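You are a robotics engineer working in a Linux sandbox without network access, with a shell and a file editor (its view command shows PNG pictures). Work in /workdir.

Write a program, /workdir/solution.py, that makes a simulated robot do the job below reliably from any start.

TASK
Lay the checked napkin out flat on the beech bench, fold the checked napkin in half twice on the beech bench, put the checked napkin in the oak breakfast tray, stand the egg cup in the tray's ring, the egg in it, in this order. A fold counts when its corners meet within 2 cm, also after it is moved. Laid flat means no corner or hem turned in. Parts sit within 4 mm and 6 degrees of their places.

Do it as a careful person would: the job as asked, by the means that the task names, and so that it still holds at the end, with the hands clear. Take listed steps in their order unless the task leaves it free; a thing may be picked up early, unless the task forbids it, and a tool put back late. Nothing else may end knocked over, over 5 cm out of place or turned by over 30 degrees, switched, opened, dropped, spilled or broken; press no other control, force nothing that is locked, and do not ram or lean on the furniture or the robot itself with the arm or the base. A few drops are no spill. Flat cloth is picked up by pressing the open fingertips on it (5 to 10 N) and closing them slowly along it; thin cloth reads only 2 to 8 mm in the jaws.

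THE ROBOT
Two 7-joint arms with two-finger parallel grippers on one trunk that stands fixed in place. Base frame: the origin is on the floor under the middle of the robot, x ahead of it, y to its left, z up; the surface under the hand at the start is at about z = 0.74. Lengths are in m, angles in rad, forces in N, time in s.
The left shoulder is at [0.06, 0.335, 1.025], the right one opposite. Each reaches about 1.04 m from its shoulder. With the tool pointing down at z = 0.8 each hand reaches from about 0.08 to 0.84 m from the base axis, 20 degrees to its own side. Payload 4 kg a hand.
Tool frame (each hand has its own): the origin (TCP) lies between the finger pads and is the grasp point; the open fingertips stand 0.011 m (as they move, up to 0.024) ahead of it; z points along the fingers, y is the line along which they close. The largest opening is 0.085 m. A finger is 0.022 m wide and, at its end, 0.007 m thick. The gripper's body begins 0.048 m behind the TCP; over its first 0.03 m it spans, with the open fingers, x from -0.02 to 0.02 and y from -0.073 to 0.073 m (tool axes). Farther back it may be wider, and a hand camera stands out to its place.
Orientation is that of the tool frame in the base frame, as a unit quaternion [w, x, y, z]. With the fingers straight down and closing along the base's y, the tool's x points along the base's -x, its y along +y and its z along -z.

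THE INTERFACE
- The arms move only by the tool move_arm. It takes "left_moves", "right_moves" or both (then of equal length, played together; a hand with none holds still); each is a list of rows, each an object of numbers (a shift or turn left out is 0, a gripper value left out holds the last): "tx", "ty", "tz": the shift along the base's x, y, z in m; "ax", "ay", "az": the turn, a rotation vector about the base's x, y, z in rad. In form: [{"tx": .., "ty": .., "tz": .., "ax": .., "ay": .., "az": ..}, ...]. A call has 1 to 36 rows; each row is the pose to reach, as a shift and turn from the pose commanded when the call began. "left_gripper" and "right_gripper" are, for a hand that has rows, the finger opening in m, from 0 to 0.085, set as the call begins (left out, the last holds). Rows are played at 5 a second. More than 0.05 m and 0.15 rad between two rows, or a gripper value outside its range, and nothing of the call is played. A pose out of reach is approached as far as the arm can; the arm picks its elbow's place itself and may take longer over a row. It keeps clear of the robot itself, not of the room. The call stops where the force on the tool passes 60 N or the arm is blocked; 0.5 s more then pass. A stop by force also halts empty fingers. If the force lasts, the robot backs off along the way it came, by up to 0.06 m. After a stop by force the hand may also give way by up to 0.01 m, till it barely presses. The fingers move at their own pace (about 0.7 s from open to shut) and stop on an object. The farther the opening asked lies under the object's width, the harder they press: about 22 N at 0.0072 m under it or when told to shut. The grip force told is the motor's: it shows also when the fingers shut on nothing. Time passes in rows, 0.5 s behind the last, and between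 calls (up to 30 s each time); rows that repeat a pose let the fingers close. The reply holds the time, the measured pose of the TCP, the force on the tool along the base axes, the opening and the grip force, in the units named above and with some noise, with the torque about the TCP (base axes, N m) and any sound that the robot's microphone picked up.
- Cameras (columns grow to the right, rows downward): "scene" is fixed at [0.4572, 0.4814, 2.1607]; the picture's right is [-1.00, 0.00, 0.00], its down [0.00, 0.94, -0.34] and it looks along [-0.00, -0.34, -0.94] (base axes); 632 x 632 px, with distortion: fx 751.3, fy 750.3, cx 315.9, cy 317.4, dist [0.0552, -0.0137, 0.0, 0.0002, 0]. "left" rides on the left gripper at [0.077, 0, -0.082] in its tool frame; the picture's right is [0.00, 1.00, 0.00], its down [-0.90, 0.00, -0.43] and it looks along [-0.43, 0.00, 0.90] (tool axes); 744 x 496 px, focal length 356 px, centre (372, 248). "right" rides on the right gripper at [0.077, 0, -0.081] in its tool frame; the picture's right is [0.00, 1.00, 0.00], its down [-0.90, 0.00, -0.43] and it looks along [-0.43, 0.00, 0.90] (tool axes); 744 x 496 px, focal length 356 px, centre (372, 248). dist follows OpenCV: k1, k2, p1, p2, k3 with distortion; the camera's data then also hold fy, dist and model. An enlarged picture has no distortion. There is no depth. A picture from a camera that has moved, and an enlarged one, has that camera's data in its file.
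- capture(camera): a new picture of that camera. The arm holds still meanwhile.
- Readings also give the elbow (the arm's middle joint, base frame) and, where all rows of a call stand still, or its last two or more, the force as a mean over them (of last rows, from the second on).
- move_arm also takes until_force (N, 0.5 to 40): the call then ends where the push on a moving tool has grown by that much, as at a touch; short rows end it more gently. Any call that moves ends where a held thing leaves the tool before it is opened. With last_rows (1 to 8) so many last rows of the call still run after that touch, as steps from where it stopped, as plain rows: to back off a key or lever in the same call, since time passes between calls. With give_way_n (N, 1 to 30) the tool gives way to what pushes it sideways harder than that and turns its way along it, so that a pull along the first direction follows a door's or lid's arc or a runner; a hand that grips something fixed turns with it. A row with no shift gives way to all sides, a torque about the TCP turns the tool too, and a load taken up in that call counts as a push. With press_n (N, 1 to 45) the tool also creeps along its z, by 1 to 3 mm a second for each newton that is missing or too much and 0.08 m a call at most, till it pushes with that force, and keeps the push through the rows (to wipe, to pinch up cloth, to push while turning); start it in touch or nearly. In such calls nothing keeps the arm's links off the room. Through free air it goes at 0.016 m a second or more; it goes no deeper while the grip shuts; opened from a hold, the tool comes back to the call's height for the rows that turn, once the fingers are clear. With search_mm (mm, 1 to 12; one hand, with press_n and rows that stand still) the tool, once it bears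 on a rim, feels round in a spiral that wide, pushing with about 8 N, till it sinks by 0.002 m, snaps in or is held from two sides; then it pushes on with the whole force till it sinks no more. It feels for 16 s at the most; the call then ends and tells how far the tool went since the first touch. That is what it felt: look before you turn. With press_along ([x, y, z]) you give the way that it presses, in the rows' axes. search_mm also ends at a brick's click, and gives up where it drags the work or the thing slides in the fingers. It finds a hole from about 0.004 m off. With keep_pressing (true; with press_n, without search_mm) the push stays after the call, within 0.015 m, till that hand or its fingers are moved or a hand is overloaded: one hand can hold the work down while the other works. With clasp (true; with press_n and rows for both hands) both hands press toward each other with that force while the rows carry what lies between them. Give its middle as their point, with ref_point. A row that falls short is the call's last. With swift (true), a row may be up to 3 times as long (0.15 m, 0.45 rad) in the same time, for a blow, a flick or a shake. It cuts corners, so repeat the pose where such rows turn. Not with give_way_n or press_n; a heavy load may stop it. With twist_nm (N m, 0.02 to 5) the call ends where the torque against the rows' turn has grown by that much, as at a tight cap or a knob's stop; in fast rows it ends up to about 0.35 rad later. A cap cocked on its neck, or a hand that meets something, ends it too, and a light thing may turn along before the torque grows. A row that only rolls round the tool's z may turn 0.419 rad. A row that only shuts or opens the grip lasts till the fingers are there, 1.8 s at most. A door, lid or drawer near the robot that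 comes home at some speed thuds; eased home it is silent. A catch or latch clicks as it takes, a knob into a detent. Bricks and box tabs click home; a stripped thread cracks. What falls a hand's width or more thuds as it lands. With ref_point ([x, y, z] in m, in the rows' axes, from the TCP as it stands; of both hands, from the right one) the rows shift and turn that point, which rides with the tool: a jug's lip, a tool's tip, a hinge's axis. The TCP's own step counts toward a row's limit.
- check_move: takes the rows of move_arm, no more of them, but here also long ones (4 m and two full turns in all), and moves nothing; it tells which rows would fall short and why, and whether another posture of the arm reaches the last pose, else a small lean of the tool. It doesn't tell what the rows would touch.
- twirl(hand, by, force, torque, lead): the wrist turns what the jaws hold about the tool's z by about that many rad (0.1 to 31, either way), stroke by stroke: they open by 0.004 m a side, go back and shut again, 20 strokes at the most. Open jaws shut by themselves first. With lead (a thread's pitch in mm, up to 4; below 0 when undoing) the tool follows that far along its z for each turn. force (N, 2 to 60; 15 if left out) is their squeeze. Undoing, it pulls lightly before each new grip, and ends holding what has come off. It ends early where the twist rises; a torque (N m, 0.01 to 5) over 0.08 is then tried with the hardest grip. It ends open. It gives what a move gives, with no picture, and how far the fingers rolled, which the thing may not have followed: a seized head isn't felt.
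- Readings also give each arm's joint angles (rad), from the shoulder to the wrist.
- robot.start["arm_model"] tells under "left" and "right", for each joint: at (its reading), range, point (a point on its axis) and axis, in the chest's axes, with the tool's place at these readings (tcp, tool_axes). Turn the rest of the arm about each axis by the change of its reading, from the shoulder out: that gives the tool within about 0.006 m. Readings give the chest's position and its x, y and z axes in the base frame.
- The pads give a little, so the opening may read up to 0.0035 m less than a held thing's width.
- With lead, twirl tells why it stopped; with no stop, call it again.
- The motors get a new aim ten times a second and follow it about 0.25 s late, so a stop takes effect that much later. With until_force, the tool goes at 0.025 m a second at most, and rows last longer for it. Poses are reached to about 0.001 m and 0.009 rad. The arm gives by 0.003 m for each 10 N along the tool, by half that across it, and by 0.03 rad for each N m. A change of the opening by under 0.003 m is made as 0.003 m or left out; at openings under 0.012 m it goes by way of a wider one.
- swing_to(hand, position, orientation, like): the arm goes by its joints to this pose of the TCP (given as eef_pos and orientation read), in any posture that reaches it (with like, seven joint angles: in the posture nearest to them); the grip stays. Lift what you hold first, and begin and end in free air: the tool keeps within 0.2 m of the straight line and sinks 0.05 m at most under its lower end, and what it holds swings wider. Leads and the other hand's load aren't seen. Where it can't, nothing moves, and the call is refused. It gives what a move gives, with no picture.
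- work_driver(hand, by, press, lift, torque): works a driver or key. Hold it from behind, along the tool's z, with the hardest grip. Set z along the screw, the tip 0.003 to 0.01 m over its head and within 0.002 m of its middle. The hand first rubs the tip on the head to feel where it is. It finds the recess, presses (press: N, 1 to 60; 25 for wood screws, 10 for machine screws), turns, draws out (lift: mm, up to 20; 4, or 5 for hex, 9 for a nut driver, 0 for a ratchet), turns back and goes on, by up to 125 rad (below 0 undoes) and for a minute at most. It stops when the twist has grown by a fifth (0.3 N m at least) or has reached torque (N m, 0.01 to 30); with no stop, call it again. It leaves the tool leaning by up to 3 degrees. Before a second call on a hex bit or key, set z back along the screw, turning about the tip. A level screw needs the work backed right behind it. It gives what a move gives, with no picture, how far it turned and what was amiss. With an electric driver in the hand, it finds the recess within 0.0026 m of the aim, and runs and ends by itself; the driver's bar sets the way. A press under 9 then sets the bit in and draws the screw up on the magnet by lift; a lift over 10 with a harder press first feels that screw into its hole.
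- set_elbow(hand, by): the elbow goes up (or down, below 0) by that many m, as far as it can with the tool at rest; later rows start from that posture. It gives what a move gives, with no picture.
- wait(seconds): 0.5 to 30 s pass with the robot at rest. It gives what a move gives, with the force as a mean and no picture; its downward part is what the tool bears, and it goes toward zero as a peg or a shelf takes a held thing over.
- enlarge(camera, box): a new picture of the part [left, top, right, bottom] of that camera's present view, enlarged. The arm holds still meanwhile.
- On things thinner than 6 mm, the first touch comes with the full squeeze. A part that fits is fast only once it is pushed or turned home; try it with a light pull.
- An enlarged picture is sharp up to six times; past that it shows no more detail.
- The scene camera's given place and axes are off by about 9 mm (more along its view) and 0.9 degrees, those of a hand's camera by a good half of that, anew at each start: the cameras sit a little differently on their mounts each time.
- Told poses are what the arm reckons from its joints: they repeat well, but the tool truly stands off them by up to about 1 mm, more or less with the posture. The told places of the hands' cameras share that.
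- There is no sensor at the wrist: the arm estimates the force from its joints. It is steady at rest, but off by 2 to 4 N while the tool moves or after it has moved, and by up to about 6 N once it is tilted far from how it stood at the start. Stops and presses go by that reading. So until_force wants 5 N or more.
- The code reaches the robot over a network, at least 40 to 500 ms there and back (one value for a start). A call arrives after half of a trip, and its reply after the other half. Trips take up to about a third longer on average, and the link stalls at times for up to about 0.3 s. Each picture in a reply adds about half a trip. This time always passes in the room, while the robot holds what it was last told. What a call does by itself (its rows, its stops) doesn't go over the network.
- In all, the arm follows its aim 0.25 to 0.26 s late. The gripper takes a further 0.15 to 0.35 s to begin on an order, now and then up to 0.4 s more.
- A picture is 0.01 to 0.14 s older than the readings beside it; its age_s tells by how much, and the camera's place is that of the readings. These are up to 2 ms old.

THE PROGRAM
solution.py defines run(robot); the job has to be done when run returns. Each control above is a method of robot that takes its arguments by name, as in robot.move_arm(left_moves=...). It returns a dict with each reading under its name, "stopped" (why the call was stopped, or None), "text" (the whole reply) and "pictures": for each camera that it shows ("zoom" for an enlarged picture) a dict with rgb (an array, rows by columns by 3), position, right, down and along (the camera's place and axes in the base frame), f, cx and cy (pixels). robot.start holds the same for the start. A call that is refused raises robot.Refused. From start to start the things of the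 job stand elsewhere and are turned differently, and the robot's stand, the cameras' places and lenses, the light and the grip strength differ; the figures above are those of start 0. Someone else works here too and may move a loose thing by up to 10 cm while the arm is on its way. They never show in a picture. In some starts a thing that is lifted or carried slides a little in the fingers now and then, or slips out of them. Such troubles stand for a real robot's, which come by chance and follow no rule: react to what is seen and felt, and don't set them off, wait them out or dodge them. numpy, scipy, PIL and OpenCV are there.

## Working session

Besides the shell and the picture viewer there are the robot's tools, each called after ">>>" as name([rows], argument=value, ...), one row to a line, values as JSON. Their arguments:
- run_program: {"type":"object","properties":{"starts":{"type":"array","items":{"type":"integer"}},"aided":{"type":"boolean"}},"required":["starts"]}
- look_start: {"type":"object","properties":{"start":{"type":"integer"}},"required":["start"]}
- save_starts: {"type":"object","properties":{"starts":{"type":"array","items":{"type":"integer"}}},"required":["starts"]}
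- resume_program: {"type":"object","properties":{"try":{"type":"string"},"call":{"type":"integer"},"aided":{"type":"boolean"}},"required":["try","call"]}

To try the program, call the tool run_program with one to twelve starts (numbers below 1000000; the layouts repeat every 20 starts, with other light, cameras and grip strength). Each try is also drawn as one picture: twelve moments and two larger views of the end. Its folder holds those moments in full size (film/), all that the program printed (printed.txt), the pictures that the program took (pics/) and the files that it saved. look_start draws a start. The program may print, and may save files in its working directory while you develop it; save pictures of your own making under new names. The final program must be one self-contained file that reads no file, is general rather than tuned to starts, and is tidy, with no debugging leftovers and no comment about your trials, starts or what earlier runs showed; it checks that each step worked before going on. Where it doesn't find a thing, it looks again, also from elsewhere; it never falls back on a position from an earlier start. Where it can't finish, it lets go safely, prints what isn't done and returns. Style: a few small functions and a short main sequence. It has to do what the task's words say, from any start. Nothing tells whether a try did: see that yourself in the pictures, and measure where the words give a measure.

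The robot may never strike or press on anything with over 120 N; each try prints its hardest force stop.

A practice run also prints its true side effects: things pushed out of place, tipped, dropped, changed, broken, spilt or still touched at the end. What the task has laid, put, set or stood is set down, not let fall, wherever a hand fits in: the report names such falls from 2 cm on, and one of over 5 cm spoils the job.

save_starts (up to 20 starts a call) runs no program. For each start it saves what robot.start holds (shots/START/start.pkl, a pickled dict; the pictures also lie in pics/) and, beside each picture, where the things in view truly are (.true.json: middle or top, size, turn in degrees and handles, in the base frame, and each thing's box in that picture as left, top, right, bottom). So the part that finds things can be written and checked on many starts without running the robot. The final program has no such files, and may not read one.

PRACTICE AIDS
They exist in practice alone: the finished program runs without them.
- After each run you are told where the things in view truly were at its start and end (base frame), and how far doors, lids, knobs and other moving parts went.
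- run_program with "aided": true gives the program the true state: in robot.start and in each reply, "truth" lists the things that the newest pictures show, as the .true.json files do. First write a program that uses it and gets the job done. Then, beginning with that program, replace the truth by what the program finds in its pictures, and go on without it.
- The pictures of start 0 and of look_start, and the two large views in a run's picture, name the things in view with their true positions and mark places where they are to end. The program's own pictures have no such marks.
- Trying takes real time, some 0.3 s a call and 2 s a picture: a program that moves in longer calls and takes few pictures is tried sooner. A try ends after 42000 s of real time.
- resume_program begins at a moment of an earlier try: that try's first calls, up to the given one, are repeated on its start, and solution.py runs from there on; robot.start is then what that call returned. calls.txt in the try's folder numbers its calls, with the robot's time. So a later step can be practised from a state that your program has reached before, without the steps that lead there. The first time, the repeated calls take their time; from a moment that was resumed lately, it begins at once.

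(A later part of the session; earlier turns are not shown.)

```bash
cd /workdir; cat dev/p2_arms.py; cat dev/log.py
```

```text
# ---------------------------------------------------------------- moving the arms

class Trouble(Exception):
    """A step did not go as planned."""


def pose(xy, height, heading=0.0, lean=(0, 0)):
    """Place of the shut fingertips over the bench, bearing of the camera's side, and the fingers' lean to x and y."""
    return np.array([xy[0], xy[1], BENCH + height, heading, *lean], float)


def raised(p, by):
    return p + [0, 0, by, 0, 0, 0]


def attitude(p):
    return Rotation.from_rotvec([p[5], -p[4], 0]) * Rotation.from_euler('xz', [np.pi, p[3]])


def behind(p, distance):
    return p[:3] - distance * attitude(p).apply([0, 0, 1])


def shoulder(hand):
    return np.array([0.06, SIDE[hand] * 0.335, 1.025])


def reaches(hand, p):
    return 0.235 < norm(behind(p, TIP + 0.31) - shoulder(hand)) < 0.71


def leaned(hand, p, way=None):
    """The pose, with the fingers leaning (only along way, if given) as far as the arm's reach needs."""
    way = along(p[:2] - shoulder(hand)[:2]) if way is None else way
    tries = (p + [0, 0, 0, 0, *(sign * lean * way)] for lean in np.arange(0, 1.1, 0.02) for sign in (1, -1))
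    return next((q for q in tries if reaches(hand, q)), p)


def easy(hand, xy, heading, period=2 * np.pi):
    """The heading, as the wrist takes it with the least twist."""
    return wrap(heading, bearing(xy - shoulder(hand)[:2]) - 0.3 * SIDE[hand], period)


def above(xy, height):
    """A pose from which the hand's camera looks down on xy; it keeps back from the wall shelf."""
    x = min(xy[0] - 0.065, 0.5)
    return pose((x, xy[1]), height, 0, (0.25 + (xy[0] - 0.065 - x) / (height + 0.15), 0))


def parked(hand):
    return pose((0.42, SIDE[hand] * 0.48), 0.28)


class Arms:
    """Both arms and their cameras, worked by poses."""

    def __init__(self, robot):
        self.robot, self.reply = robot, robot.start
        self.aim = {h: self.pose(h) for h in HANDS}
        self.grip = {h: OPEN for h in HANDS}
        self.mount = {h: mount_error(robot.start['pictures'][h], self.to_base(h)) for h in HANDS}
        for hand in HANDS:
            if self.reply[hand + '_joint angles'][2] > 0:
                self.swing(hand, parked(hand))

    def attitude(self, hand):
        return Rotation.from_quat(np.roll(self.reply[hand + '_orientation'], -1))

    def to_base(self, hand):
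        return lambda points: self.attitude(hand).apply(points) + self.reply[hand + '_eef_pos']

    def pose(self, hand):
        down = self.attitude(hand).apply([0, 0, 1])
        p = np.r_[self.to_base(hand)([0, 0, TIP]), 0, np.arccos(np.clip(-down[2], -1, 1)) * unit(bearing(down))]
        forearm = bearing(behind(p, TIP + 0.31) - self.reply[hand + '_elbow'])
        heading = -(attitude(p).inv() * self.attitude(hand)).as_rotvec()[2]
        p[3] = wrap(heading, forearm - SIDE[hand] * self.reply[hand + '_joint angles'][6])
        return p

    def opening(self, hand):
        return self.reply[hand + '_opening']

    def holds(self, hand):
        return self.grip[hand] == 0 and self.opening(hand) > 0.0007

    def row(self, hand, p):
        shift = behind(p, TIP) - behind(self.aim[hand], TIP)
        turn = (attitude(p) * attitude(self.aim[hand]).inv()).as_rotvec()
        return dict(zip(('tx', 'ty', 'tz', 'ax', 'ay', 'az'), np.r_[shift, turn].tolist()))

    def play(self, paths, grip=None, **mode):
        if grip is not None:
            self.grip.update({h: float(grip) for h in paths})
            mode.update({h + '_gripper': float(grip) for h in paths})
        for i in range(0, len(next(iter(paths.values()))), 36):
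            self.reply = self.robot.move_arm(**{h + '_moves': [self.row(h, p) for p in path[i:i + 36]]
                                                for h, path in paths.items()}, **mode)
            self.aim.update({h: raised(self.pose(h), -0.0003 * mode.get('press_n', 0)) for h in paths})
            if 'until_force' in mode:
                return
            if self.reply['stopped']:
                raise Trouble(self.reply['stopped'])
            if 'press_n' not in mode and any(norm(self.aim[h][:3] - paths[h][:i + 36][-1][:3]) > 0.008 for h in paths):
                raise Trouble('a hand fell short of its place')

    def go(self, goals, grip=None, step=0.045, rest=0, **mode):
        """Move each hand named in goals in straight lines through its poses."""
        ways = {h: np.array([self.aim[h]] + [leaned(h, p) for p in np.atleast_2d(g)]) for h, g in goals.items()}
        legs = np.diff(list(ways.values()), axis=1)
        turning = abs(legs[..., 3]) + norm(legs[..., 4:])
        rows = np.maximum((norm(legs[..., :3]) + TIP * norm(legs[..., 4:])) / step, turning / 0.145).max(0)
        marks = np.r_[0, np.cumsum(np.maximum(1, np.ceil(rows)))]
        times = np.arange(1, marks[-1] + 1 + rest)
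        self.play({h: np.stack([np.interp(times, marks, k) for k in way.T], 1) for h, way in ways.items()}, grip, **mode)

    def still(self, hands, rows=1, grip=None, **mode):
        self.play({h: [self.aim[h]] * rows for h in hands}, grip, **mode)

    def lift(self, hands, by, grip=None, step=0.025):
        self.go({h: raised(self.aim[h], by) for h in hands}, grip, step)

    def travel(self, goals, grip=OPEN):
        """Go through free air: rise first, and come down only at the end."""
        def route(start, goal):
            level = max(min(start[2], goal[2]), BENCH + 0.1)
            return [raised(start, max(0, level - start[2])), raised(goal, max(0, level - goal[2])), goal]
        self.go({h: route(self.aim[h], p) for h, p in goals.items()}, grip, rest=1)

    def swing(self, hand, p):
        """Go to a pose by the joints, into the usual posture."""
        like = [-0.15, 0.3, -0.5, 1.55, 0.15, 1.33, -SIDE[hand] * p[3] - 0.3]
        self.reply = self.robot.swing_to(hand=hand, position=behind(p, TIP).tolist(), like=list(map(float, like)),
                                         orientation=np.roll(attitude(p).as_quat(), 1).tolist())
        self.aim[hand] = self.pose(hand)

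    def look(self, hand):
        pic = remounted(self.robot.capture(camera=hand)['pictures'][hand], self.mount[hand])
        return dict(pic, free=past_fingers(pic, self.to_base(hand)))

    def look_at(self, xy, height, hand=None):
        """A picture of a place on the bench, with the other hand out of the way."""
        hand = hand or ('left' if xy[1] > 0.02 else 'right')
        self.travel({h: above(xy, height) if h == hand else parked(h) for h in HANDS})
        return self.look(hand)


# ================= DEV
import time, json, pickle, traceback
class Logged:
    def __init__(s, robot, limit=400):
        s.r = robot; s.start = robot.start; s.Refused = robot.Refused; s.n = 0; s.t0 = time.time(); s.log = open('log.txt', 'w'); s.limit = limit
        s.truth = {t['name'] + ('' if 'centre' in t else ' top'): t for t in robot.start.get('truth') or []}; s.t = robot.start['time_s']; s.tb = s.t
    def __getattr__(s, name):
        def call(**k):
            if s.t - s.tb > s.limit: raise SystemError('time limit')
            r = getattr(s.r, name)(**k); s.n += 1; s.t = r.get('time_s') or s.t
            extra = [l for l in r['text'].split('\n') if not l.startswith(('left_', 'right_', 'chest', 'time_s', 'left joints', 'right joints', 'stopped in'))]
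            fr = [f.name for f in traceback.extract_stack()[:-1] if f.filename.endswith('solution.py') and f.name not in ('play', 'run', 'wrapped')]
            args = {a: (len(v) if isinstance(v, list) and a.endswith('moves') else v) for a, v in k.items()}
            s.log.write(f"[{s.n}] {'>'.join(fr[-3:])} t={s.t} real={time.time()-s.t0:.0f} {args} {(r.get('stopped') or '')[:90]} " + ' | '.join(f"{h[0]} {r[h+'_eef_pos']} F{r[h+'_contact_force']} o{r[h+'_opening']} g{r[h+'_grip_force']} q7 {r[h+'_joint angles'][6]}" for h in HANDS if h+'_eef_pos' in r) + str(extra if 'left_eef_pos' in r and extra else '') + '\n')
            if 'left_eef_pos' in r and (extra or r.get('stopped')): print(f'  [{s.n}]', fr[-3:], r.get('stopped'), extra)
            for t in r.get('truth') or []:
                key = t['name'] + ('' if 'centre' in t else ' top'); old = s.truth.get(key); s.truth[key] = t
                if t['name'] == 'checked napkin': s.log.write(f"      NAPKIN {(np.array(t['own_corners'])*1000).round().astype(int).tolist()} {t['lies_open']} {t['top_z']}\n")
                elif old and 'centre' in t and norm(np.subtract(old['centre'], t['centre'])) > 0.003: print(f'  [{s.n}] MOVED', key, old['centre'], t['centre'], t.get('tilt'))
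            s.log.flush()
            return r
        return call
    def nap(s, tag=''):
        t = s.truth.get('checked napkin')
        if not t: print(f'[{s.n}] t={s.t}', tag); return
        K = np.array(t['own_corners']); D = norm(K[:, None] - K)
        sides = (norm(K - np.roll(K, 1, 0)) * 1000).round().astype(int).tolist()
        print(f'[{s.n}] t={s.t}', tag, (K * 1000).round().astype(int).tolist(), 'sides', sides, f'max {D.max()*1000:.0f}', t['lies_open'], t['top_z'])

def traced(name, after=None):
    f = globals()[name]
    def wrapped(*a, **k):
        if not after: R.nap('> ' + name)
        out = f(*a, **k)
        if after: after(out)
        return out
    globals()[name] = wrapped

def describe(c):
    tips = c.four_tips(); s = f'   seen whole={c.whole} area={c.area/NAPKIN**2:.3f} tips={[((t.xy*1000).round().astype(int).tolist(), round(float(t.match),2)) for t in (tips or c.tips)]}'
    if tips:
        xy = np.array([t.xy for t in tips]); s += f' sides={(norm(xy-np.roll(xy,-1,0))*1000).round().astype(int).tolist()} hems={[round(float(c.hem_match(a,b)),2) for a,b in zip(tips,tips[1:]+tips[:1])]}'
    R.nap('survey'); print(s)

def begin(robot, limit=400):
    global R, START
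    import os
    R = Logged(robot, limit); START = int(os.getcwd().split('start')[-1]) if 'start' in os.getcwd() else 0
    traced('survey', describe)
    for n in ('open_out', 'hang_flat', 'smooth', 'fetch', 'set_down', 'fold_once', 'fold_again'): traced(n)
    return R
```

```bash
cd /workdir; cat dev/p3_napkin.py; cat dev/x1.py
```

```text
# ---------------------------------------------------------------- the bench

def locate(arms, name, size, step, guess, hand):
    """Find the tray or the board, looking from other places where the first picture doesn't show it well."""
    seen = Frame(np.array(guess), 0.0, 0.0)
    for shift in ((0, 0), None, (0, 0.2), (0, -0.2), (0.2, 0), (0, 0.45), (0, -0.45)):
        xy = seen.xy if shift is None else np.add(guess, shift)
        seen = find_rectangle(arms.look_at(xy, 0.44, hand), size, xy, 0.42, step)
        if seen.match > 0.6:
            return seen
    raise Trouble(f'the {name} is not in sight')


class Site:
    """The tray, the board, and the free place between them where the napkin is spread."""

    def __init__(self, arms):
        self.tray = locate(arms, 'tray', TRAY, 0.07, (0.45, 0.36), 'left')
        self.board = locate(arms, 'egg board', BOARD, -0.05, (0.42, -0.26), 'right')
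        tray, board = rectangle(TRAY, self.tray), rectangle(BOARD, self.board)
        self.y = (tray[:, 1].min() - RIM + board[:, 1].max()) / 2
        self.near = max(0.31, tray[:, 0].min() - 0.03)
        self.middle = np.array([self.near + NAPKIN / 2, self.y])
        self.past_board = board[:, 0].max()

    def room(self, xy):
        """The least distance from a point to the tray and the board."""
        return min(-cv2.pointPolygonTest(rectangle(size, frame).astype(np.float32), tuple(map(float, xy)), True)
                   for size, frame in ((TRAY + 2 * RIM, self.tray), (BOARD, self.board)))

    def napkin_place(self):
        return self.tray.xy + 0.038 * unit(self.tray.turn)


# ---------------------------------------------------------------- handling cloth

# Ways of laying down what two hands hold: distance still to go, height, and lean of the fingers along the way.
TRIANGLE = [(0.34, 0.356, 0), (0.32, 0.296, 0), (0.05, 0.036, 0), (0, 0.012, 0)]
CURTAIN = [(0.45, 0.4, -0.75), (0.445, 0.37, -0.75), (0.36, 0.325, -0.6), (0.09, 0.065, -0.1), (0.02, 0.016, 0), (0, 0.005, 0)]
HALVES = [(0.27, 0.206, 0), (0.27, 0.176, 0), (0.18, 0.141, -0.1), (0.085, 0.086, -0.2), (0.005, 0.016, -0.4), (0, 0.006, -0.4)]


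def survey(arms, site, guess, height=0.46):
    """The whole napkin, in one picture if it can be had."""
    cloth = None
    for xy in (guess, None, site.middle, site.middle + (0.15, -0.35), site.tray.xy):
        if xy is None and cloth is None:
            continue
        pic = arms.look_at(cloth.centre if xy is None else xy, height)
        wide = see_napkin(pic, site.middle, 0.7, 0.003)
        cloth = wide and see_napkin(pic, wide.centre, 0.36)
        if cloth and (cloth.whole or xy is None):
            return cloth
        height = 0.48
    if cloth is None:
        raise Trouble('the napkin is not in sight')
    return cloth


def spot(hand, xy, heading, period=2 * np.pi):
    """A pose just over the cloth, with both fingertips equally high."""
    heading = easy(hand, xy, heading, period)
    return leaned(hand, pose(xy, 0.004, heading), unit(heading))


def can_pinch(site, hand, p):
    tips = p[:2] + np.outer([-0.027, 0.027], left_of(unit(p[3])))
    return reaches(hand, p) and norm(p[4:]) < 0.5 and min(map(site.room, tips)) > 0.018


def close_look(arms, spots):
    """Bring the open hands over their spots; gives the napkin as each of them sees it from there."""
    arms.travel({h: raised(spots[h], 0.11) if h in spots else arms.aim[h] for h in HANDS})
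    views = {h: see_napkin(arms.look(h), p[:2], 0.13) for h, p in spots.items()}
    if not all(views.values()):
        raise Trouble('the napkin is not where it was')
    return views


def same_tip(view, tip):
    found = view.tip_near(tip.xy, 0.025)
    if found is None:
        raise Trouble('a corner is not where it was')
    return found


def pinch(arms, spots, opening):
    """Press the open fingertips on the cloth, shut them slowly and lift a little."""
    arms.go({h: [raised(p, 0.03), p] for h, p in spots.items()}, opening)
    arms.still(spots, 4, press_n=9)
    for share in (2 / 3, 1 / 3, 0):
        arms.still(spots, 1, share * opening, press_n=9)
    arms.lift(spots, 0.03, 0.0, 0.015)
    if not all(map(arms.holds, spots)):
        raise Trouble('a pinch took no cloth')


def drape(arms, end, way, path, span=None):
    """Lift what both hands hold, turn it across `way`, and lay it down so that the held edge comes to `end`."""
    start = dict(arms.aim)
    line, middle = start['left'][:2] - start['right'][:2], (start['left'][:2] + start['right'][:2]) / 2
    turn = wrap(bearing(way) + np.pi / 2 - bearing(line), 0, np.pi)
    top = end - path[0][0] * way
    steps = [(middle + s * (top - middle), 0.03 + s ** 0.5 * (path[0][1] - 0.03), s * path[0][2], s) for s in (0.1, 0.4, 0.7)]
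    steps += [(end - ahead * way, height, lean, 1) for ahead, height, lean in path]

    def poses(hand):
        for xy, height, lean, share in steps:
            out = SIDE[hand] * unit(bearing(line) + share * turn)
            half = (norm(line) + share * ((span or norm(line)) - norm(line))) / 2
            yield pose(xy + half * out, height, start[hand][3] + share * turn, lean * way - max(0, 0.3 - 3 * half) * out)
    arms.go({h: list(poses(h))[:4] for h in HANDS}, step=0.04, rest=3)
    if not all(map(arms.holds, HANDS)):
        raise Trouble('the napkin slipped')
    arms.go({h: list(poses(h))[4:] for h in HANDS}, step=0.03)
    release(arms, HANDS)


def release(arms, hands):
    arms.still(hands, 1, 0.04)
    arms.lift(hands, 0.05)


def set_down(arms, site):
    """Bring whatever the hands still hold of the napkin down to the free place, and let go."""
    holding = [h for h in HANDS if arms.holds(h)]
    idle = [h for h in HANDS if h not in holding]
    if idle:
        arms.lift(idle, 0.05, OPEN)
        arms.travel({h: parked(h) for h in idle})
    if holding and max(arms.aim[h][2] for h in holding) < BENCH + 0.045:
        arms.go({h: pose(arms.aim[h], 0.012, arms.aim[h][3], arms.aim[h][4:]) for h in holding})
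    elif holding:
        shift = site.middle - np.mean([arms.aim[h][:2] for h in holding], 0)
        arms.go({h: [raised(arms.aim[h], 0.06), pose(arms.aim[h][:2] + shift, arms.aim[h][2] - BENCH + 0.06, arms.aim[h][3]),
                     pose(arms.aim[h][:2] + shift + (0.1, 0), 0.03, arms.aim[h][3])] for h in holding})
    if holding:
        release(arms, holding)


# ---------------------------------------------------------------- spreading the napkin

def corner_spot(tip):
    inward = along(tip.back + tip.ahead)
    return spot('right', tip.xy + 0.037 * inward, bearing(inward), np.pi), bearing(-inward)


def open_out(arms, site, cloth):
    """Hang the napkin by a corner, draw it out on the bench, take it near its tail too, and lay it out as a triangle."""
    tips = [t for t in cloth.tips if can_pinch(site, 'right', corner_spot(t)[0])]
    if not tips:
        return fetch(arms, site, cloth)
    tip = max(tips, key=lambda t: cloth.promise(t) - 2 * norm(t.xy - site.middle))
    arms.travel({'left': parked('left')})
    p, outward = corner_spot(same_tip(close_look(arms, {'right': corner_spot(tip)[0]})['right'], tip))
    pinch(arms, {'right': p}, 0.045)
    heading = min((-np.pi / 2, np.pi / 2), key=lambda a: abs(wrap(a + np.pi / 2 - p[3] + outward)))
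    x, y = site.past_board + 0.145, min(site.y + 0.115, 0.1)
    arms.go({'right': [raised(p, 0.16), pose((x, y), 0.5, heading, (0.4, 0.45))]}, rest=2)
    arms.go({'right': [pose((x, y - 0.06), 0.43, heading, (0.3, 0.35)), pose((x + 0.02, y - 0.5), 0.06, heading)]}, step=0.04)
    pinch(arms, {'left': tail_spot(arms, (x - 0.03, y - 0.08))}, 0.05)
    span = norm(arms.aim['left'][:2] - arms.aim['right'][:2]) - 0.005
    drape(arms, np.array([site.near + 0.37, site.y - 0.115]), unit(0), TRIANGLE, span)


def tail_spot(arms, near):
    """A spot on the far edge of the drawn-out napkin, a hand's width from its tail."""
    arms.travel({'left': above(near, 0.32)})
    view = see_napkin(arms.look('left'), near, 0.25)
    if view is None or not arms.holds('right'):
        raise Trouble('the napkin slipped')
    i = np.argmax(norm(view.edge - arms.aim['right'][:2])) - 105
    edge = view.piece(i - 20, i + 21)
    way = along(edge[-1] - edge[0])
    return spot('left', edge.mean(0) + 0.003 * left_of(way), bearing(way), np.pi)


def fetch(arms, site, cloth):
    """Draw the napkin by its body to the free place, where its corners can be had."""
    inside = cloth.top.xy(np.argwhere(shrink(cloth.mask, 15))[::200])
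    options = [(h, spot(h, xy, 0, np.pi)) for h in HANDS for xy in inside]
    options = [(h, p) for h, p in options if can_pinch(site, h, p)]
    if not options:
        raise Trouble('the napkin is out of reach')
    hand, p = max(options, key=lambda o: site.room(o[1][:2]) - 2 * norm(o[1][:2] - cloth.centre) - norm(o[1][4:]))
    arms.travel({h: raised(p, 0.11) if h == hand else parked(h) for h in HANDS})
    arms.go({hand: p}, 0.06, until_force=8)
    pinch(arms, {hand: arms.aim[hand]}, 0.06)
    arms.lift([hand], 0.25, step=0.045)
    set_down(arms, site)


def hem_spots(a, b):
    """For each hand a corner of the hem from a to b, and the spot where its jaws shut across the hem there."""
    ends = [(a, a.ahead, left_of(a.ahead)), (b, b.back, -left_of(b.back))]
    ends.sort(key=lambda end: -end[0].xy[1])
    return {h: (c, spot(h, c.xy + 0.02 * side + 0.005 * inward, bearing(side))) for h, (c, side, inward) in zip(HANDS, ends)}


def best_hem(site, cloth):
    hems = [(a, b) for a, b in cloth.hems() if all(can_pinch(site, h, p) for h, (_, p) in hem_spots(a, b).items())]
    return max(hems, key=lambda hem: min(hem[0].match, hem[1].match) + 0.3 * abs(along(hem[1].xy - hem[0].xy)[1]), default=None)


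def hang_flat(arms, site, a, b):
    """Lift the napkin by two neighbouring corners and lay it down like a curtain."""
    ends = hem_spots(a, b)
    views = close_look(arms, {h: p for h, (_, p) in ends.items()})
    closer = {c.index: same_tip(views[h], c) for h, (c, _) in ends.items()}
    pinch(arms, {h: p for h, (_, p) in hem_spots(closer[a.index], closer[b.index]).items()}, 0.045)
    way = np.array([np.sign(b.xy[1] - a.xy[1]), 0])
    drape(arms, site.middle + (NAPKIN / 2 - 0.005) * way, way, CURTAIN, NAPKIN - 0.043)


def smoothing_strokes(site, cloth):
    """For a napkin that lies nearly flat: strokes that draw its two worst corners out to where they belong."""
    tips = cloth.four_tips()
    if not tips or cloth.area < 0.88 * NAPKIN ** 2:
        return None
    a, b, c, d = max((tips, tips[2:] + tips[:2]), key=lambda t: t[2].match + t[3].match + 20 * norm(t[2].xy - t[3].xy))
    if min(c.match, d.match) < 0.62 or norm(c.xy - d.xy) < 0.96 * NAPKIN or min(a.match, b.match) < 0.0:
        return None
    way = along(d.xy - c.xy)
    strokes = {}
    for hand, (tip, mate, inward) in zip(HANDS, sorted([(a, d, -way), (b, c, way)], key=lambda t: -t[0].xy[1])):
        start = tip.xy + 0.014 * (inward - left_of(way))
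        end = mate.xy + (NAPKIN - 0.011) * left_of(way) + 0.011 * inward
        strokes[hand] = [spot(hand, xy, bearing(way), np.pi) for xy in (start, end)]
        if norm(end - start) > 0.06 or min(site.room(start), site.room(end)) < 0.014:
            return None
    return strokes


def smooth(arms, strokes):
    arms.travel({h: raised(s[0], 0.03) for h, s in strokes.items()}, 0.0)
    arms.go({h: s[0] for h, s in strokes.items()})
    arms.still(strokes, 3, press_n=4)
    arms.go({h: arms.aim[h] + np.r_[(s[1] - s[0])[:2], 0, 0, 0, 0] for h, s in strokes.items()}, step=0.01, press_n=4)
    arms.lift(strokes, 0.05)


def lies_flat(cloth):
    tips = cloth.four_tips()
    if not tips or min(t.match for t in tips) < 0.55:
        return False
    xy = np.array([t.xy for t in tips])
    return (abs(norm(xy - np.roll(xy, 1, 0)) / NAPKIN - 1).max() < 0.03 and abs(norm(xy[0] - xy[2]) - norm(xy[1] - xy[3])) < 0.014
            and min(cloth.hem_match(a, b) for a, b in zip(tips, tips[1:] + tips[:1])) > 0.3)


def spread(arms, site, guess):
    """Work on the napkin until it lies flat."""
    strokes_left = 2
    for _ in range(14):
        cloth = survey(arms, site, guess)
        if lies_flat(cloth):
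            return cloth
        strokes, hem, guess = strokes_left and smoothing_strokes(site, cloth), best_hem(site, cloth), site.middle
        strokes_left = strokes_left - 1 if strokes else 2
        try:
            if strokes:
                smooth(arms, strokes)
            elif hem:
                hang_flat(arms, site, *hem)
            else:
                open_out(arms, site, cloth)
        except Trouble as trouble:
            print('spreading:', trouble)
            set_down(arms, site)
    raise Trouble('the napkin would not lie flat')


# ---------------------------------------------------------------- folding the napkin

def pinch_middles(arms, cloth, edges, inset, opening):
    """Pinch two opposite edges on the line between the stripes that halves them, the jaws shutting along the edges."""
    plans = {}
    for hand, (a, b) in edges.items():
        way = along(b.xy - a.xy)
        middle = (a.xy + b.xy) / 2 + inset * left_of(way)
        red = cloth.stripe_phase(middle, way, left_of(way))
        plans[hand] = middle, way, red
    side = np.sign(plans['left'][2] - plans['right'][2])
    spots = {h: spot(h, middle, bearing(-left_of(way))) for h, (middle, way, _) in plans.items()}
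    apart = max(0, 0.3 - 1.5 * norm(spots['left'][:2] - spots['right'][:2]))
    spots = {h: p - [0, 0, 0, 0, *(apart * unit(p[3]))] for h, p in spots.items()}
    for hand, view in close_look(arms, spots).items():
        middle, way, red = plans[hand]
        red += view.stripe_phase(middle + red * way, way, left_of(way))
        middle = middle + (red - SIDE[hand] * side * CHECK / 4) * way
        edge = view.edge[norm(view.edge - middle) < inset + 0.012]
        if not len(edge):
            raise Trouble('an edge is not where it was')
        spots[hand][:2] = middle + (inset + np.median((edge - middle) @ left_of(way))) * left_of(way)
    pinch(arms, spots, opening)


def fold_once(arms, site, cloth):
    near_left, near_right, far_right, far_left = cloth.four_tips()
    pinch_middles(arms, cloth, {'left': (far_left, near_left), 'right': (near_right, far_right)}, 0.016, 0.05)
    end = np.array([site.napkin_place()[0] + NAPKIN / 4, site.y])
    drape(arms, end, unit(0), HALVES)
    return survey(arms, site, end - (NAPKIN / 4, 0), 0.28)


def fold_again(arms, site, cloth):
    near_left, near_right, far_right, far_left = cloth.four_tips()
    pinch_middles(arms, cloth, {'left': (far_right, far_left), 'right': (near_left, near_right)}, 0.016, 0.055)
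    end = np.array([site.napkin_place()[0], min(site.y + 0.16, 0.24)])
    drape(arms, end, unit(np.pi / 2), HALVES)
    return survey(arms, site, end - (0, NAPKIN / 4), 0.22)

def pinch_unloaded(arms, spots, opening):
    arms.go({h: [raised(p, 0.03), raised(p, -0.008)] for h, p in spots.items()}, 0.084)
    arms.still(spots, 4, press_n=9)
    for op in (0.055, 0.03, 0.015): arms.still(spots, 1, op, press_n=9)
    arms.lift(spots, 0.006); arms.still(spots, 1, 0.0)
    arms.lift(spots, 0.03, 0.0, 0.015)

def carry(arms, site, cloth, v):
    near_left, near_right, far_right, far_left = cloth.four_tips()
    way = along(near_left.xy - far_left.xy); out = -left_of(way)
    middle = (far_left.xy + near_left.xy) / 2 - 0.006 * out
    ahead = left_of(unit(site.tray.turn)); end = site.napkin_place() + (NAPKIN / 4 - 0.003) * ahead
    if v == 2:
        spots = {'left': spot('left', far_left.xy + 0.008 * way - 0.008 * out, bearing(out)), 'right': spot('right', near_left.xy - 0.008 * way - 0.008 * out, bearing(out))}
        arms.travel({h: raised(p, 0.11) for h, p in spots.items()}, 0.045)
        pinch(arms, spots, 0.045); arms.look('left'); R.nap('pinched')
        d = end - middle; a = dict(arms.aim)
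        def at(back, height): return {h: pose(a[h][:2] + d - back * ahead, height, a[h][3], (0, 0)) for h in HANDS}
        way = [at(norm(d) - 0.03, 0.1), at(0.1, 0.1), at(0.02, 0.03), at(0, 0.014)]
        arms.go({h: [w[h] for w in way] for h in HANDS}, step=0.025); arms.look('left'); R.nap('laid')
        release(arms, HANDS); return
    opening, height = {0: (0.05, 0.06), 1: (0.07, 0.12), 3: (0.05, 0.22)}[v]
    p = spot('left', middle, bearing(out))
    arms.travel({'left': raised(p, 0.11), 'right': parked('right')}); arms.look('left')
    pinch(arms, {'left': p}, opening); arms.look('left'); R.nap('pinched')
    arms.go({'left': [pose(middle + 0.03 * ahead, height, p[3]), pose((middle + end) / 2 - 0.03 * ahead, height, p[3])]}, step=0.025); R.capture(camera='scene'); R.nap('mid')
    arms.go({'left': ([pose(end - height * ahead, height, p[3])] if v != 3 else [pose(end - 0.1 * ahead, 0.11, p[3])]) + [pose(end - 0.01 * ahead, 0.025, p[3]), pose(end, 0.014, p[3])]}, step=0.025)
    arms.look('left'); R.nap('laid')
    arms.still(['left'], 3, press_n=4)
    for share in (0.5, 1): arms.still(['left'], 1, share * opening, press_n=4)
    arms.lift(['left'], 0.05)

def run(robot):
    global pinch
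    arms = Arms(begin(robot, 300)); site = Site(arms); print('site', site.tray, site.board, site.y, site.near)
    f2, v = {0: 'a2', 1: 'a0', 2: 'b2', 3: 'b1', 4: 'b0', 5: 'a1', 7: 'b3', 9: 'a2', 12: 'b0', 14: 'a3', 17: 'a0', 19: 'b1'}[START]; print('variant', f2, v)
    try:
        cloth = spread(arms, site, np.array([0.6, site.y - 0.3]))
        cloth = fold_once(arms, site, cloth)
        plain = pinch
        if f2 == 'b': pinch = pinch_unloaded
        cloth = fold_again(arms, site, cloth)
        pinch = plain
        carry(arms, site, cloth, int(v))
        survey(arms, site, site.napkin_place(), 0.24)
    except (Trouble, SystemError) as e: print('END', e)
```

```bash
cd /workdir; cat dev/sv.py; cat dev/m.py; cat dev/t1.py; ls runs | tail -30; cat runs/027_start14/printed.txt; ls runs/027_start14 runs/027_start14/pics; cat dev/e5.py
```

```text
"""sv.py cols half kind runs... : draw the pictures taken by function `kind` in these runs"""
import sys,re; sys.path.insert(0,'/workdir/dev')
from t1 import *
def shots(run,kind):
    fs=[f for f in sorted(glob.glob(f'/workdir/runs/{run}/pics/*.png')) if '/000_' not in f]
    L=open(f'/workdir/runs/{run}/log.txt').read().split('\n'); out=[]
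    ms=[(re.match(r"\[(\d+)\] (\S*) .*'camera': '(\w+)'",l),i) for i,l in enumerate(L)]; ms=[(m,i) for m,i in ms if m]
    for (m,i),f in zip(ms,fs):
        if re.search(kind,m[2]): out.append((f,int(m[1]),np.array(eval(L[i+1].split('NAPKIN ')[1].split(']]')[0]+']]'))/1000 if 'NAPKIN' in L[i+1] else None))
    return out
if __name__=='__main__':
    cols,half,kind=int(sys.argv[1]),float(sys.argv[2]),sys.argv[3]; ims=[]; sl=eval('slice(%s)'%os.environ.get('N','99')); SZ=int(os.environ.get('SZ',300))
    for run in sys.argv[4:]:
        for f,n,K in shots(run,kind)[sl]:
            if 'scene' in f: continue
            p=cal(f); c=see_napkin(p,centre_of(p),half)
            if not c: continue
            im=draw(c,f"{run.replace('_start','s')} [{n}] {f[-12:-4]}",SZ)
            if K is not None:
                for j,k in enumerate(K): cv2.putText(im,str(j),tuple(int(SZ*(1-v/(2*half)))+d for v,d in zip((k[:2]-c.top.origin)[::-1],(-3,4))),0,0.4,(0,255,0),1)
            ims.append(im)
    save(ims,'/tmp/a.png',cols)
import sys
from PIL import Image, ImageDraw
out=sys.argv[1]; cols=int(sys.argv[2]); sc=float(sys.argv[3]); fs=sys.argv[4:]
ims=[Image.open(f).convert('RGB') for f in fs]
w=max(i.width for i in ims); h=max(i.height for i in ims)
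W=Image.new('RGB',(w*cols,h*((len(ims)+cols-1)//cols)))
for k,(i,f) in enumerate(zip(ims,fs)):
    ImageDraw.Draw(i).text((4,2),'/'.join(f.split('/')[-3:]).replace('/pics',''),fill=(255,255,0),font_size=int(14/sc))
    W.paste(i,((k%cols)*w,(k//cols)*h))
W.resize((int(W.width*sc),int(W.height*sc)),Image.LANCZOS).save(out)
import sys; sys.path.insert(0,'/workdir/dev')
from p1_vision import *; from ld import *
import pickle, os
def to_base_of(pic):
    A=axes(pic); ty=A[0]; tx=-0.9026*A[1]-0.4305*A[2]; tz=np.cross(tx,ty)
    T=np.array([tx,ty,tz]); o=pic['position']-np.array([0.077,0,-0.0815])@T
    return lambda p: o+p@T
FIX={}
def fix_of(run,h):
    if (run,h) not in FIX:
        p=load(f'{run}/pics/000_{h}.png'); FIX[run,h]=mount_error(p,to_base_of(p))
    return FIX[run,h]
def cal(f,run=None):
    p=load(f); h='left' if 'left' in f.split('/')[-1] else 'right'; tb=to_base_of(p)
    p=remounted(p,fix_of(run or f.split('/pics')[0],h)); p['free']=past_fingers(p,tb); return p
def centre_of(p):
    c=p['position'][:2]+p['along'][:2]*(0.74-p['position'][2])/p['along'][2]
    t=Top(p,c,0.5,res=0.002); m=napkin_mask(t)
    if m is None: return c
    ij=np.argwhere(m); return t.xy((ij.min(0)+ij.max(0))/2)
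def draw(c,label,size=380):
    t=c.top; im=(t.rgb*(0.45+0.55*t.seen[...,None])).astype(np.uint8); P=lambda xy: tuple(((xy-t.origin)/t.res)[::-1].round().astype(int).tolist())
    im=np.ascontiguousarray(im); cv2.polylines(im,[np.array([P(e) for e in c.edge])],True,(0,255,255),1)
    for a,b in c.hems(): cv2.line(im,P(a.xy),P(b.xy),(0,0,255),1)
    im=np.ascontiguousarray(im[::-1,::-1]); n=len(im); k=size/n; im=cv2.resize(im,(size,size),interpolation=cv2.INTER_AREA); Q=lambda xy: tuple(int(k*(n-1-v)) for v in P(xy))
    for k_ in c.tips: cv2.circle(im,Q(k_.xy),4,(0,255,0) if k_.match>0.62 else (255,0,255),1); cv2.putText(im,f'{k_.match:.2f}',Q(k_.xy),0,0.4,(255,255,255),1)
    for a,b in c.hems(): cv2.putText(im,f'h{c.hem_match(a,b):.2f} {norm(a.xy-b.xy)*1000:.0f}',Q((a.xy+b.xy)/2+[0,0.04]),0,0.4,(255,255,0),1)
    cv2.putText(im,label,(3,12),0,0.42,(255,255,0),1); return im
if __name__=='__main__':
    ims=[]
    for f in sys.argv[3:]:
        p=cal(f); c=see_napkin(p,centre_of(p),float(sys.argv[2]))
        if c: ims.append(draw(c,f.replace('/pics','')[5:-4]))
    save(ims,'/tmp/a.png',int(sys.argv[1]))
009_start0
010_start0
011_start0
012_start14
013_start14
014_start14
015_start14
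016_start14
017_start14
018_start14
019_start14
020_start14
021_start14
022_start14
023_start14
024_start14
025_start14
026_start14
027_start0
027_start1
027_start12
027_start14
027_start17
027_start19
027_start2
027_start3
027_start4
027_start5
027_start7
027_start9
site Frame(xy=array([0.40298598, 0.37299305]), turn=np.float64(-0.00699999999999934), match=0.883053183555603) Frame(xy=array([ 0.30917729, -0.28679057]), turn=np.float64(-0.14699999999999946), match=0.8683230876922607) 0.03103144053789246 0.31
variant a 3
[6] t=12.1 survey [[608, -276, 745], [680, -346, 743], [608, -473, 741], [411, -302, 741]] sides [199, 100, 146, 261] max 273 0.3 0.801
   seen whole=True area=0.293 tips=[([450, -440], 0.14), ([564, -483], 0.0), ([612, -486], 0.05), ([679, -283], 0.06), ([588, -254], 0.24), ([412, -302], 0.72)]
[6] t=12.1 > open_out [[608, -276, 745], [680, -346, 743], [608, -473, 741], [411, -302, 741]] sides [199, 100, 146, 261] max 273 0.3 0.801
[31] t=64.7 survey [[410, -104, 747], [635, 189, 741], [486, -14, 741], [703, -300, 758]] sides [353, 369, 252, 359] max 494 0.57 0.773
   seen whole=True area=0.558 tips=[([703, -305], 0.0), ([635, 189], 0.85), ([409, -102], 0.87)]
[31] t=64.7 > hang_flat [[410, -104, 747], [635, 189, 741], [486, -14, 741], [703, -300, 758]] sides [353, 369, 252, 359] max 494 0.57 0.773
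[46] t=101.1 survey [[308, -151, 754], [312, 204, 741], [674, 208, 741], [669, -164, 747]] sides [361, 355, 362, 372] max 513 0.97 0.754
   seen whole=True area=0.940 tips=[([312, 217], 0.4), ([303, -146], 0.47), ([668, -163], 0.79), ([673, 210], 0.95)] sides=[364, 365, 372, 361] hems=[0.11, 0.78, 0.95, 0.97]
[46] t=101.1 > smooth [[308, -151, 754], [312, 204, 741], [674, 208, 741], [669, -164, 747]] sides [361, 355, 362, 372] max 513 0.97 0.754
[53] t=115.2 survey [[285, -164, 748], [287, 203, 741], [655, 209, 741], [656, -165, 747]] sides [371, 367, 368, 374] max 525 0.99 0.749
   seen whole=True area=0.957 tips=[([285, 216], 0.77), ([280, -162], 0.88), ([655, -163], 0.77), ([655, 210], 0.95)] sides=[378, 375, 374, 370] hems=[0.7, 0.78, 0.95, 0.98]
[53] t=115.2 > fold_once [[285, -164, 748], [287, 203, 741], [655, 209, 741], [656, -165, 747]] sides [371, 367, 368, 374] max 525 0.99 0.749
[68] t=146.8 survey [[364, -156, 749], [367, 213, 741], [369, 220, 741], [365, -157, 741]] sides [8, 369, 7, 377] max 377 0.51 0.75
   seen whole=True area=0.486 tips=[([355, 227], 0.54), ([360, -154], 0.91), ([548, -154], 0.54), ([551, 223], 0.32)] sides=[381, 188, 377, 196] hems=[0.39, 0.96, 0.4, 0.93]
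[68] t=146.8 > fold_again [[364, -156, 749], [367, 213, 741], [369, 220, 741], [365, -157, 741]] sides [8, 369, 7, 377] max 377 0.51 0.75
[83] t=182.7 survey [[329, 39, 744], [362, 46, 744], [404, 31, 742], [431, 9, 743]] sides [106, 34, 45, 35] max 106 0.28 0.775
   seen whole=True area=0.275 tips=[([327, 44], 0.81), ([437, 7], 0.08), ([529, 209], 0.28), ([351, 224], 0.23)]
Traceback (most recent call last):
  File "solution.py", line 873, in run
    carry(arms, site, cloth, int(v))
    ~~~~~^^^^^^^^^^^^^^^^^^^^^^^^^^^
  File "solution.py", line 838, in carry
    near_left, near_right, far_right, far_left = cloth.four_tips()
    ^^^^^^^^^^^^^^^^^^^^^^^^^^^^^^^^^^^^^^^^^^
TypeError: cannot unpack non-iterable NoneType object
runs/027_start14:
calls.txt
film
film.png
log.txt
pics
printed.txt
solution.py

runs/027_start14/pics:
000_left.json
000_left.png
000_right.json
000_right.png
000_scene.json
000_scene.png
003_left.json
003_left.png
005_right.json
005_right.png
008_right.json
008_right.png
012_right.json
012_right.png
025_left.json
025_left.png
040_left.json
040_left.png
044_left.json
044_left.png
045_right.json
045_right.png
062_left.json
062_left.png
071_left.json
071_left.png
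073_left.json
073_left.png
074_right.json
074_right.png
089_left.json
089_left.png
092_left.json
092_left.png
093_right.json
093_right.png
107_left.json
107_left.png
def hem_spots(cl, cr, inward, hands=HANDS, side=0.02, inset=0.005):
    e = nrm(cl[:2] - cr[:2]); n = perp(e) * np.sign(perp(e) @ inward)
    a, c = cl[:2] - side * e + inset * n, cr[:2] + side * e + inset * n
    return {hands[0]: P(a, 0, fit_heading(hands[0], a, ang(e))), hands[1]: P(c, 0, fit_heading(hands[1], c, ang(-e)))}, n

def lay_flat(b, span, yc, hl, hr, off, press):
    def pair(x, z, lean=0.0):
        return dict(left=P((x, yc + span / 2 + off), z, hl, (lean, 0)), right=P((x, yc - span / 2 + off), z, hr, (lean, 0)))
    p0 = {h: b.cmd[h].copy() for h in HANDS}
    mid = (p0['left'] + p0['right']) / 2; a0 = ang(p0['left'][:2] - p0['right'][:2])
    way = []
    goal = pair(0.70, 1.13, 0.6)
    for f in (0.0, 0.33, 0.66, 1.0):
        c = mid + ((goal['left'] + goal['right']) / 2 - mid) * f; c[2] = 0.85 + 0.28 * min(1, 1.3 * f)
        v = unit(a0 + (np.pi / 2 - a0) * f) * span / 2
        way.append({h: P(c[:2] + SIDE[h] * v, c[2], p0[h][3] + (goal[h][3] - p0[h][3]) * f, c[4:]) for h in HANDS})
    b.go(**via(*way), step=0.04, hold=3, tag='lift', grip=0.0)
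    b.cap('scene'); show(b, 'curtain')
    b.go(**via(pair(0.66, 1.09, 0.55), pair(0.40, 0.81, 0.1), pair(0.355, 0.78), pair(0.35, 0.768)), step=0.03, tag='lay')
    release(b, HANDS, press=press)
    b.go(left=P((0.45, 0.45), 1.05, 1.0), right=P((0.58, min(yc, 0.05)), 1.17, 0, (0.25, 0)), grip=0.085)
    b.cap('right'); show(b, 'flat')

def fold(b, spots, dest, peak, lean, z_end):
    hands = list(spots)
    start = {h: b.cmd[h].copy() for h in hands}
    way = []
    for f, z in ((0.03, 0.02), (0.25, 0.65 * peak), (0.42, peak), (0.58, peak), (0.8, 0.55 * peak), (0.97, 0.02), (1.0, z_end)):
        w = {}
        for h in hands:
            d = dest[h] - start[h][:2]
            w[h] = P(start[h][:2] + f * d, 0.765 + z, start[h][3], start[h][4:] - nrm(d) * lean * max(0, 2 * f - 1))
            w[h][:2] += nrm(d) * 0.024 * np.sin(lean * max(0, 2 * f - 1))
        way.append(w)
    b.go(**via(*way), step=0.025, tag='fold', grip=0.0, hold=1)
    b.cap(hands[0]); b.cap(hands[1]); show(b, 'held')
    b.still(hands, 2, grip=0.055)
    up(b, hands, 0.08, step=0.02)

def run(robot):
    b = Bot(robot); k = which(b)
    t = b.thing('checked napkin'); bx, by, _ = b.thing('beech bench')['top']; xn = bx - 0.395
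    pic = robot.start['pictures']['right']
    for op, inset in ((0.045, 0.037), (0.06, 0.045), (0.075, 0.055)):
        t = b.thing('checked napkin'); c = corners(b)[3]
        top = Top(pic, t['centre'], 0.22)
        d = corner_dir(outline(top, napkin_mask(top)), c); psi = ang(d) % (2 * np.pi)
        p = c[:2] - inset * d
        if b.cmd['right'][3] < 0: b.home('right', P(p, 0.95, psi))
        b.go(right=P(p, 0.88, psi), left=P((0.45, 0.45), 1.1, -np.pi/2), grip={'right': op, 'left': 0.085})
        pinch(b, {'right': P(p, 0, psi)}, op, press=9)
        up(b, ['right'], 0.08, grip=0.0)
        if corners(b, 'right')[3, 2] > 0.785: break
        b.go(right=P(p + 0.04 * unit(psi), 0.98, psi), grip=0.085); pic = b.cap('right')
    yh = min(by - 0.05, 0.1); h2 = -np.pi / 2
    b.go(right=[P(p, 0.95, psi - 0.5), P((bx - 0.15, yh), 1.26, h2, (0.4, 0.45))], left=[P((0.45, 0.45), 1.1, -np.pi/2), P((0.45, 0.45), 1.1, 1.3)], hold=2, tag='hang')
    b.go(right=[P((bx - 0.14, yh - 0.06), 1.19, h2, (0.3, 0.35)), P((bx - 0.06, yh - 0.5), 0.83, h2)], step=0.04, tag='lay')
    b.go(left=P((bx - 0.12, yh - 0.06), 1.08, 1.3))
    pic = b.cap('left'); show(b, 'kite')
    C = corners(b)[1]
    top = Top(pic, C, 0.25); o = outline(top, napkin_mask(top))
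    i = np.argmin(np.linalg.norm(o - C[:2], axis=1))
    q, e, s = max([(o[(i + s * 100) % len(o)], o[(i + s * 120) % len(o)] - o[(i + s * 80) % len(o)], s) for s in (1, -1)], key=lambda a: a[0][0])
    out = ang(e) - s * np.pi / 2
    q = q - 0.003 * unit(out)
    pinch(b, {'left': P(q, 0, fit_heading('left', q, ang(e * s) + np.pi if abs(wrap(ang(e * s) - 1.3)) > np.pi / 2 else ang(e * s)))}, 0.05)
    span = np.linalg.norm(b.pos('left') - b.pos('right')) - 0.005
    hl = b.cmd['left'][3]
    def pair(x, y, z, rot=0.0):
        v = unit(np.pi / 2 + rot) * span / 2
        return dict(left=P((x + v[0], y + v[1]), z, hl), right=P((x - v[0], y - v[1]), z, h2))
    mid = (b.pos('left') + b.pos('right')) / 2
    yc = by - 0.24
    b.go(**via(pair(mid[0], mid[1], 0.95), pair(xn + 0.07, yc, 1.12)), hold=2, step=0.04, tag='lift', grip=0.0)
    b.go(**via(pair(xn + 0.09, yc, 1.06), pair(xn + 0.36, yc, 0.80), pair(xn + 0.41, yc, 0.78)), step=0.03, tag='lay2')
    release(b, ['left'], press=False)
    b.go(left=P((xn + 0.25, yc + 0.1), 1.0, 0.5), grip=0.085)
    K = corners(b, 'left'); show(b, 'triangle')
    D = K[0] if K[0, 0] < K[2, 0] else K[2]
    A = b.pos('right'); e = nrm(D[:2] - A[:2])
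    S, n = hem_spots(D, A, np.array([0, 1.0])); S.pop('right')
    S['left'][3] = wrap(S['left'][3], 2.0) - np.pi
    pinch(b, S, 0.045)
    span = min(0.305, np.linalg.norm(b.pos('left') - b.pos('right'))); print('span', span)
    yc = by - 0.16
    lay_flat(b, span, yc, -np.pi / 2, -0.75 * np.pi, 0.01, k % 2 == 0)
    for _ in range(2):
        K = corners(b); c = K.mean(0); r = np.linalg.norm(K[:, :2] - c[:2], axis=1)
        sides = np.linalg.norm(K - np.roll(K, 1, 0), axis=1)
        if sides.min() > 0.347: break
        far = K[np.argsort(K[:, 0])[2:]]; far = far[np.argsort(-far[:, 1])]
        near = K[np.argsort(K[:, 0])[:2]]; near = near[np.argsort(-near[:, 1])]
        print('not flat', sides.round(3)); return
    K = corners(b)
    far = K[np.argsort(K[:, 0])[2:]]; far = far[np.argsort(-far[:, 1])]
    near = K[np.argsort(K[:, 0])[:2]]; near = near[np.argsort(-near[:, 1])]
    S, n = hem_spots(far[0], far[1], np.array([-1.0, 0]))
    pinch(b, S, 0.04)
    T, _ = hem_spots(near[0], near[1], np.array([1.0, 0]), inset=0.025)
    fold(b, S, {h: T[h][:2] for h in T}, 0.13, 0.5 if k % 4 < 2 else 0.0, 0.006)
    b.go(left=P((0.45, 0.45), 1.05, 1.0), right=P((0.5, min(yc, 0.05)), 1.05, 0), grip=0.085)
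    b.cap('right'); show(b, 'fold1')
```

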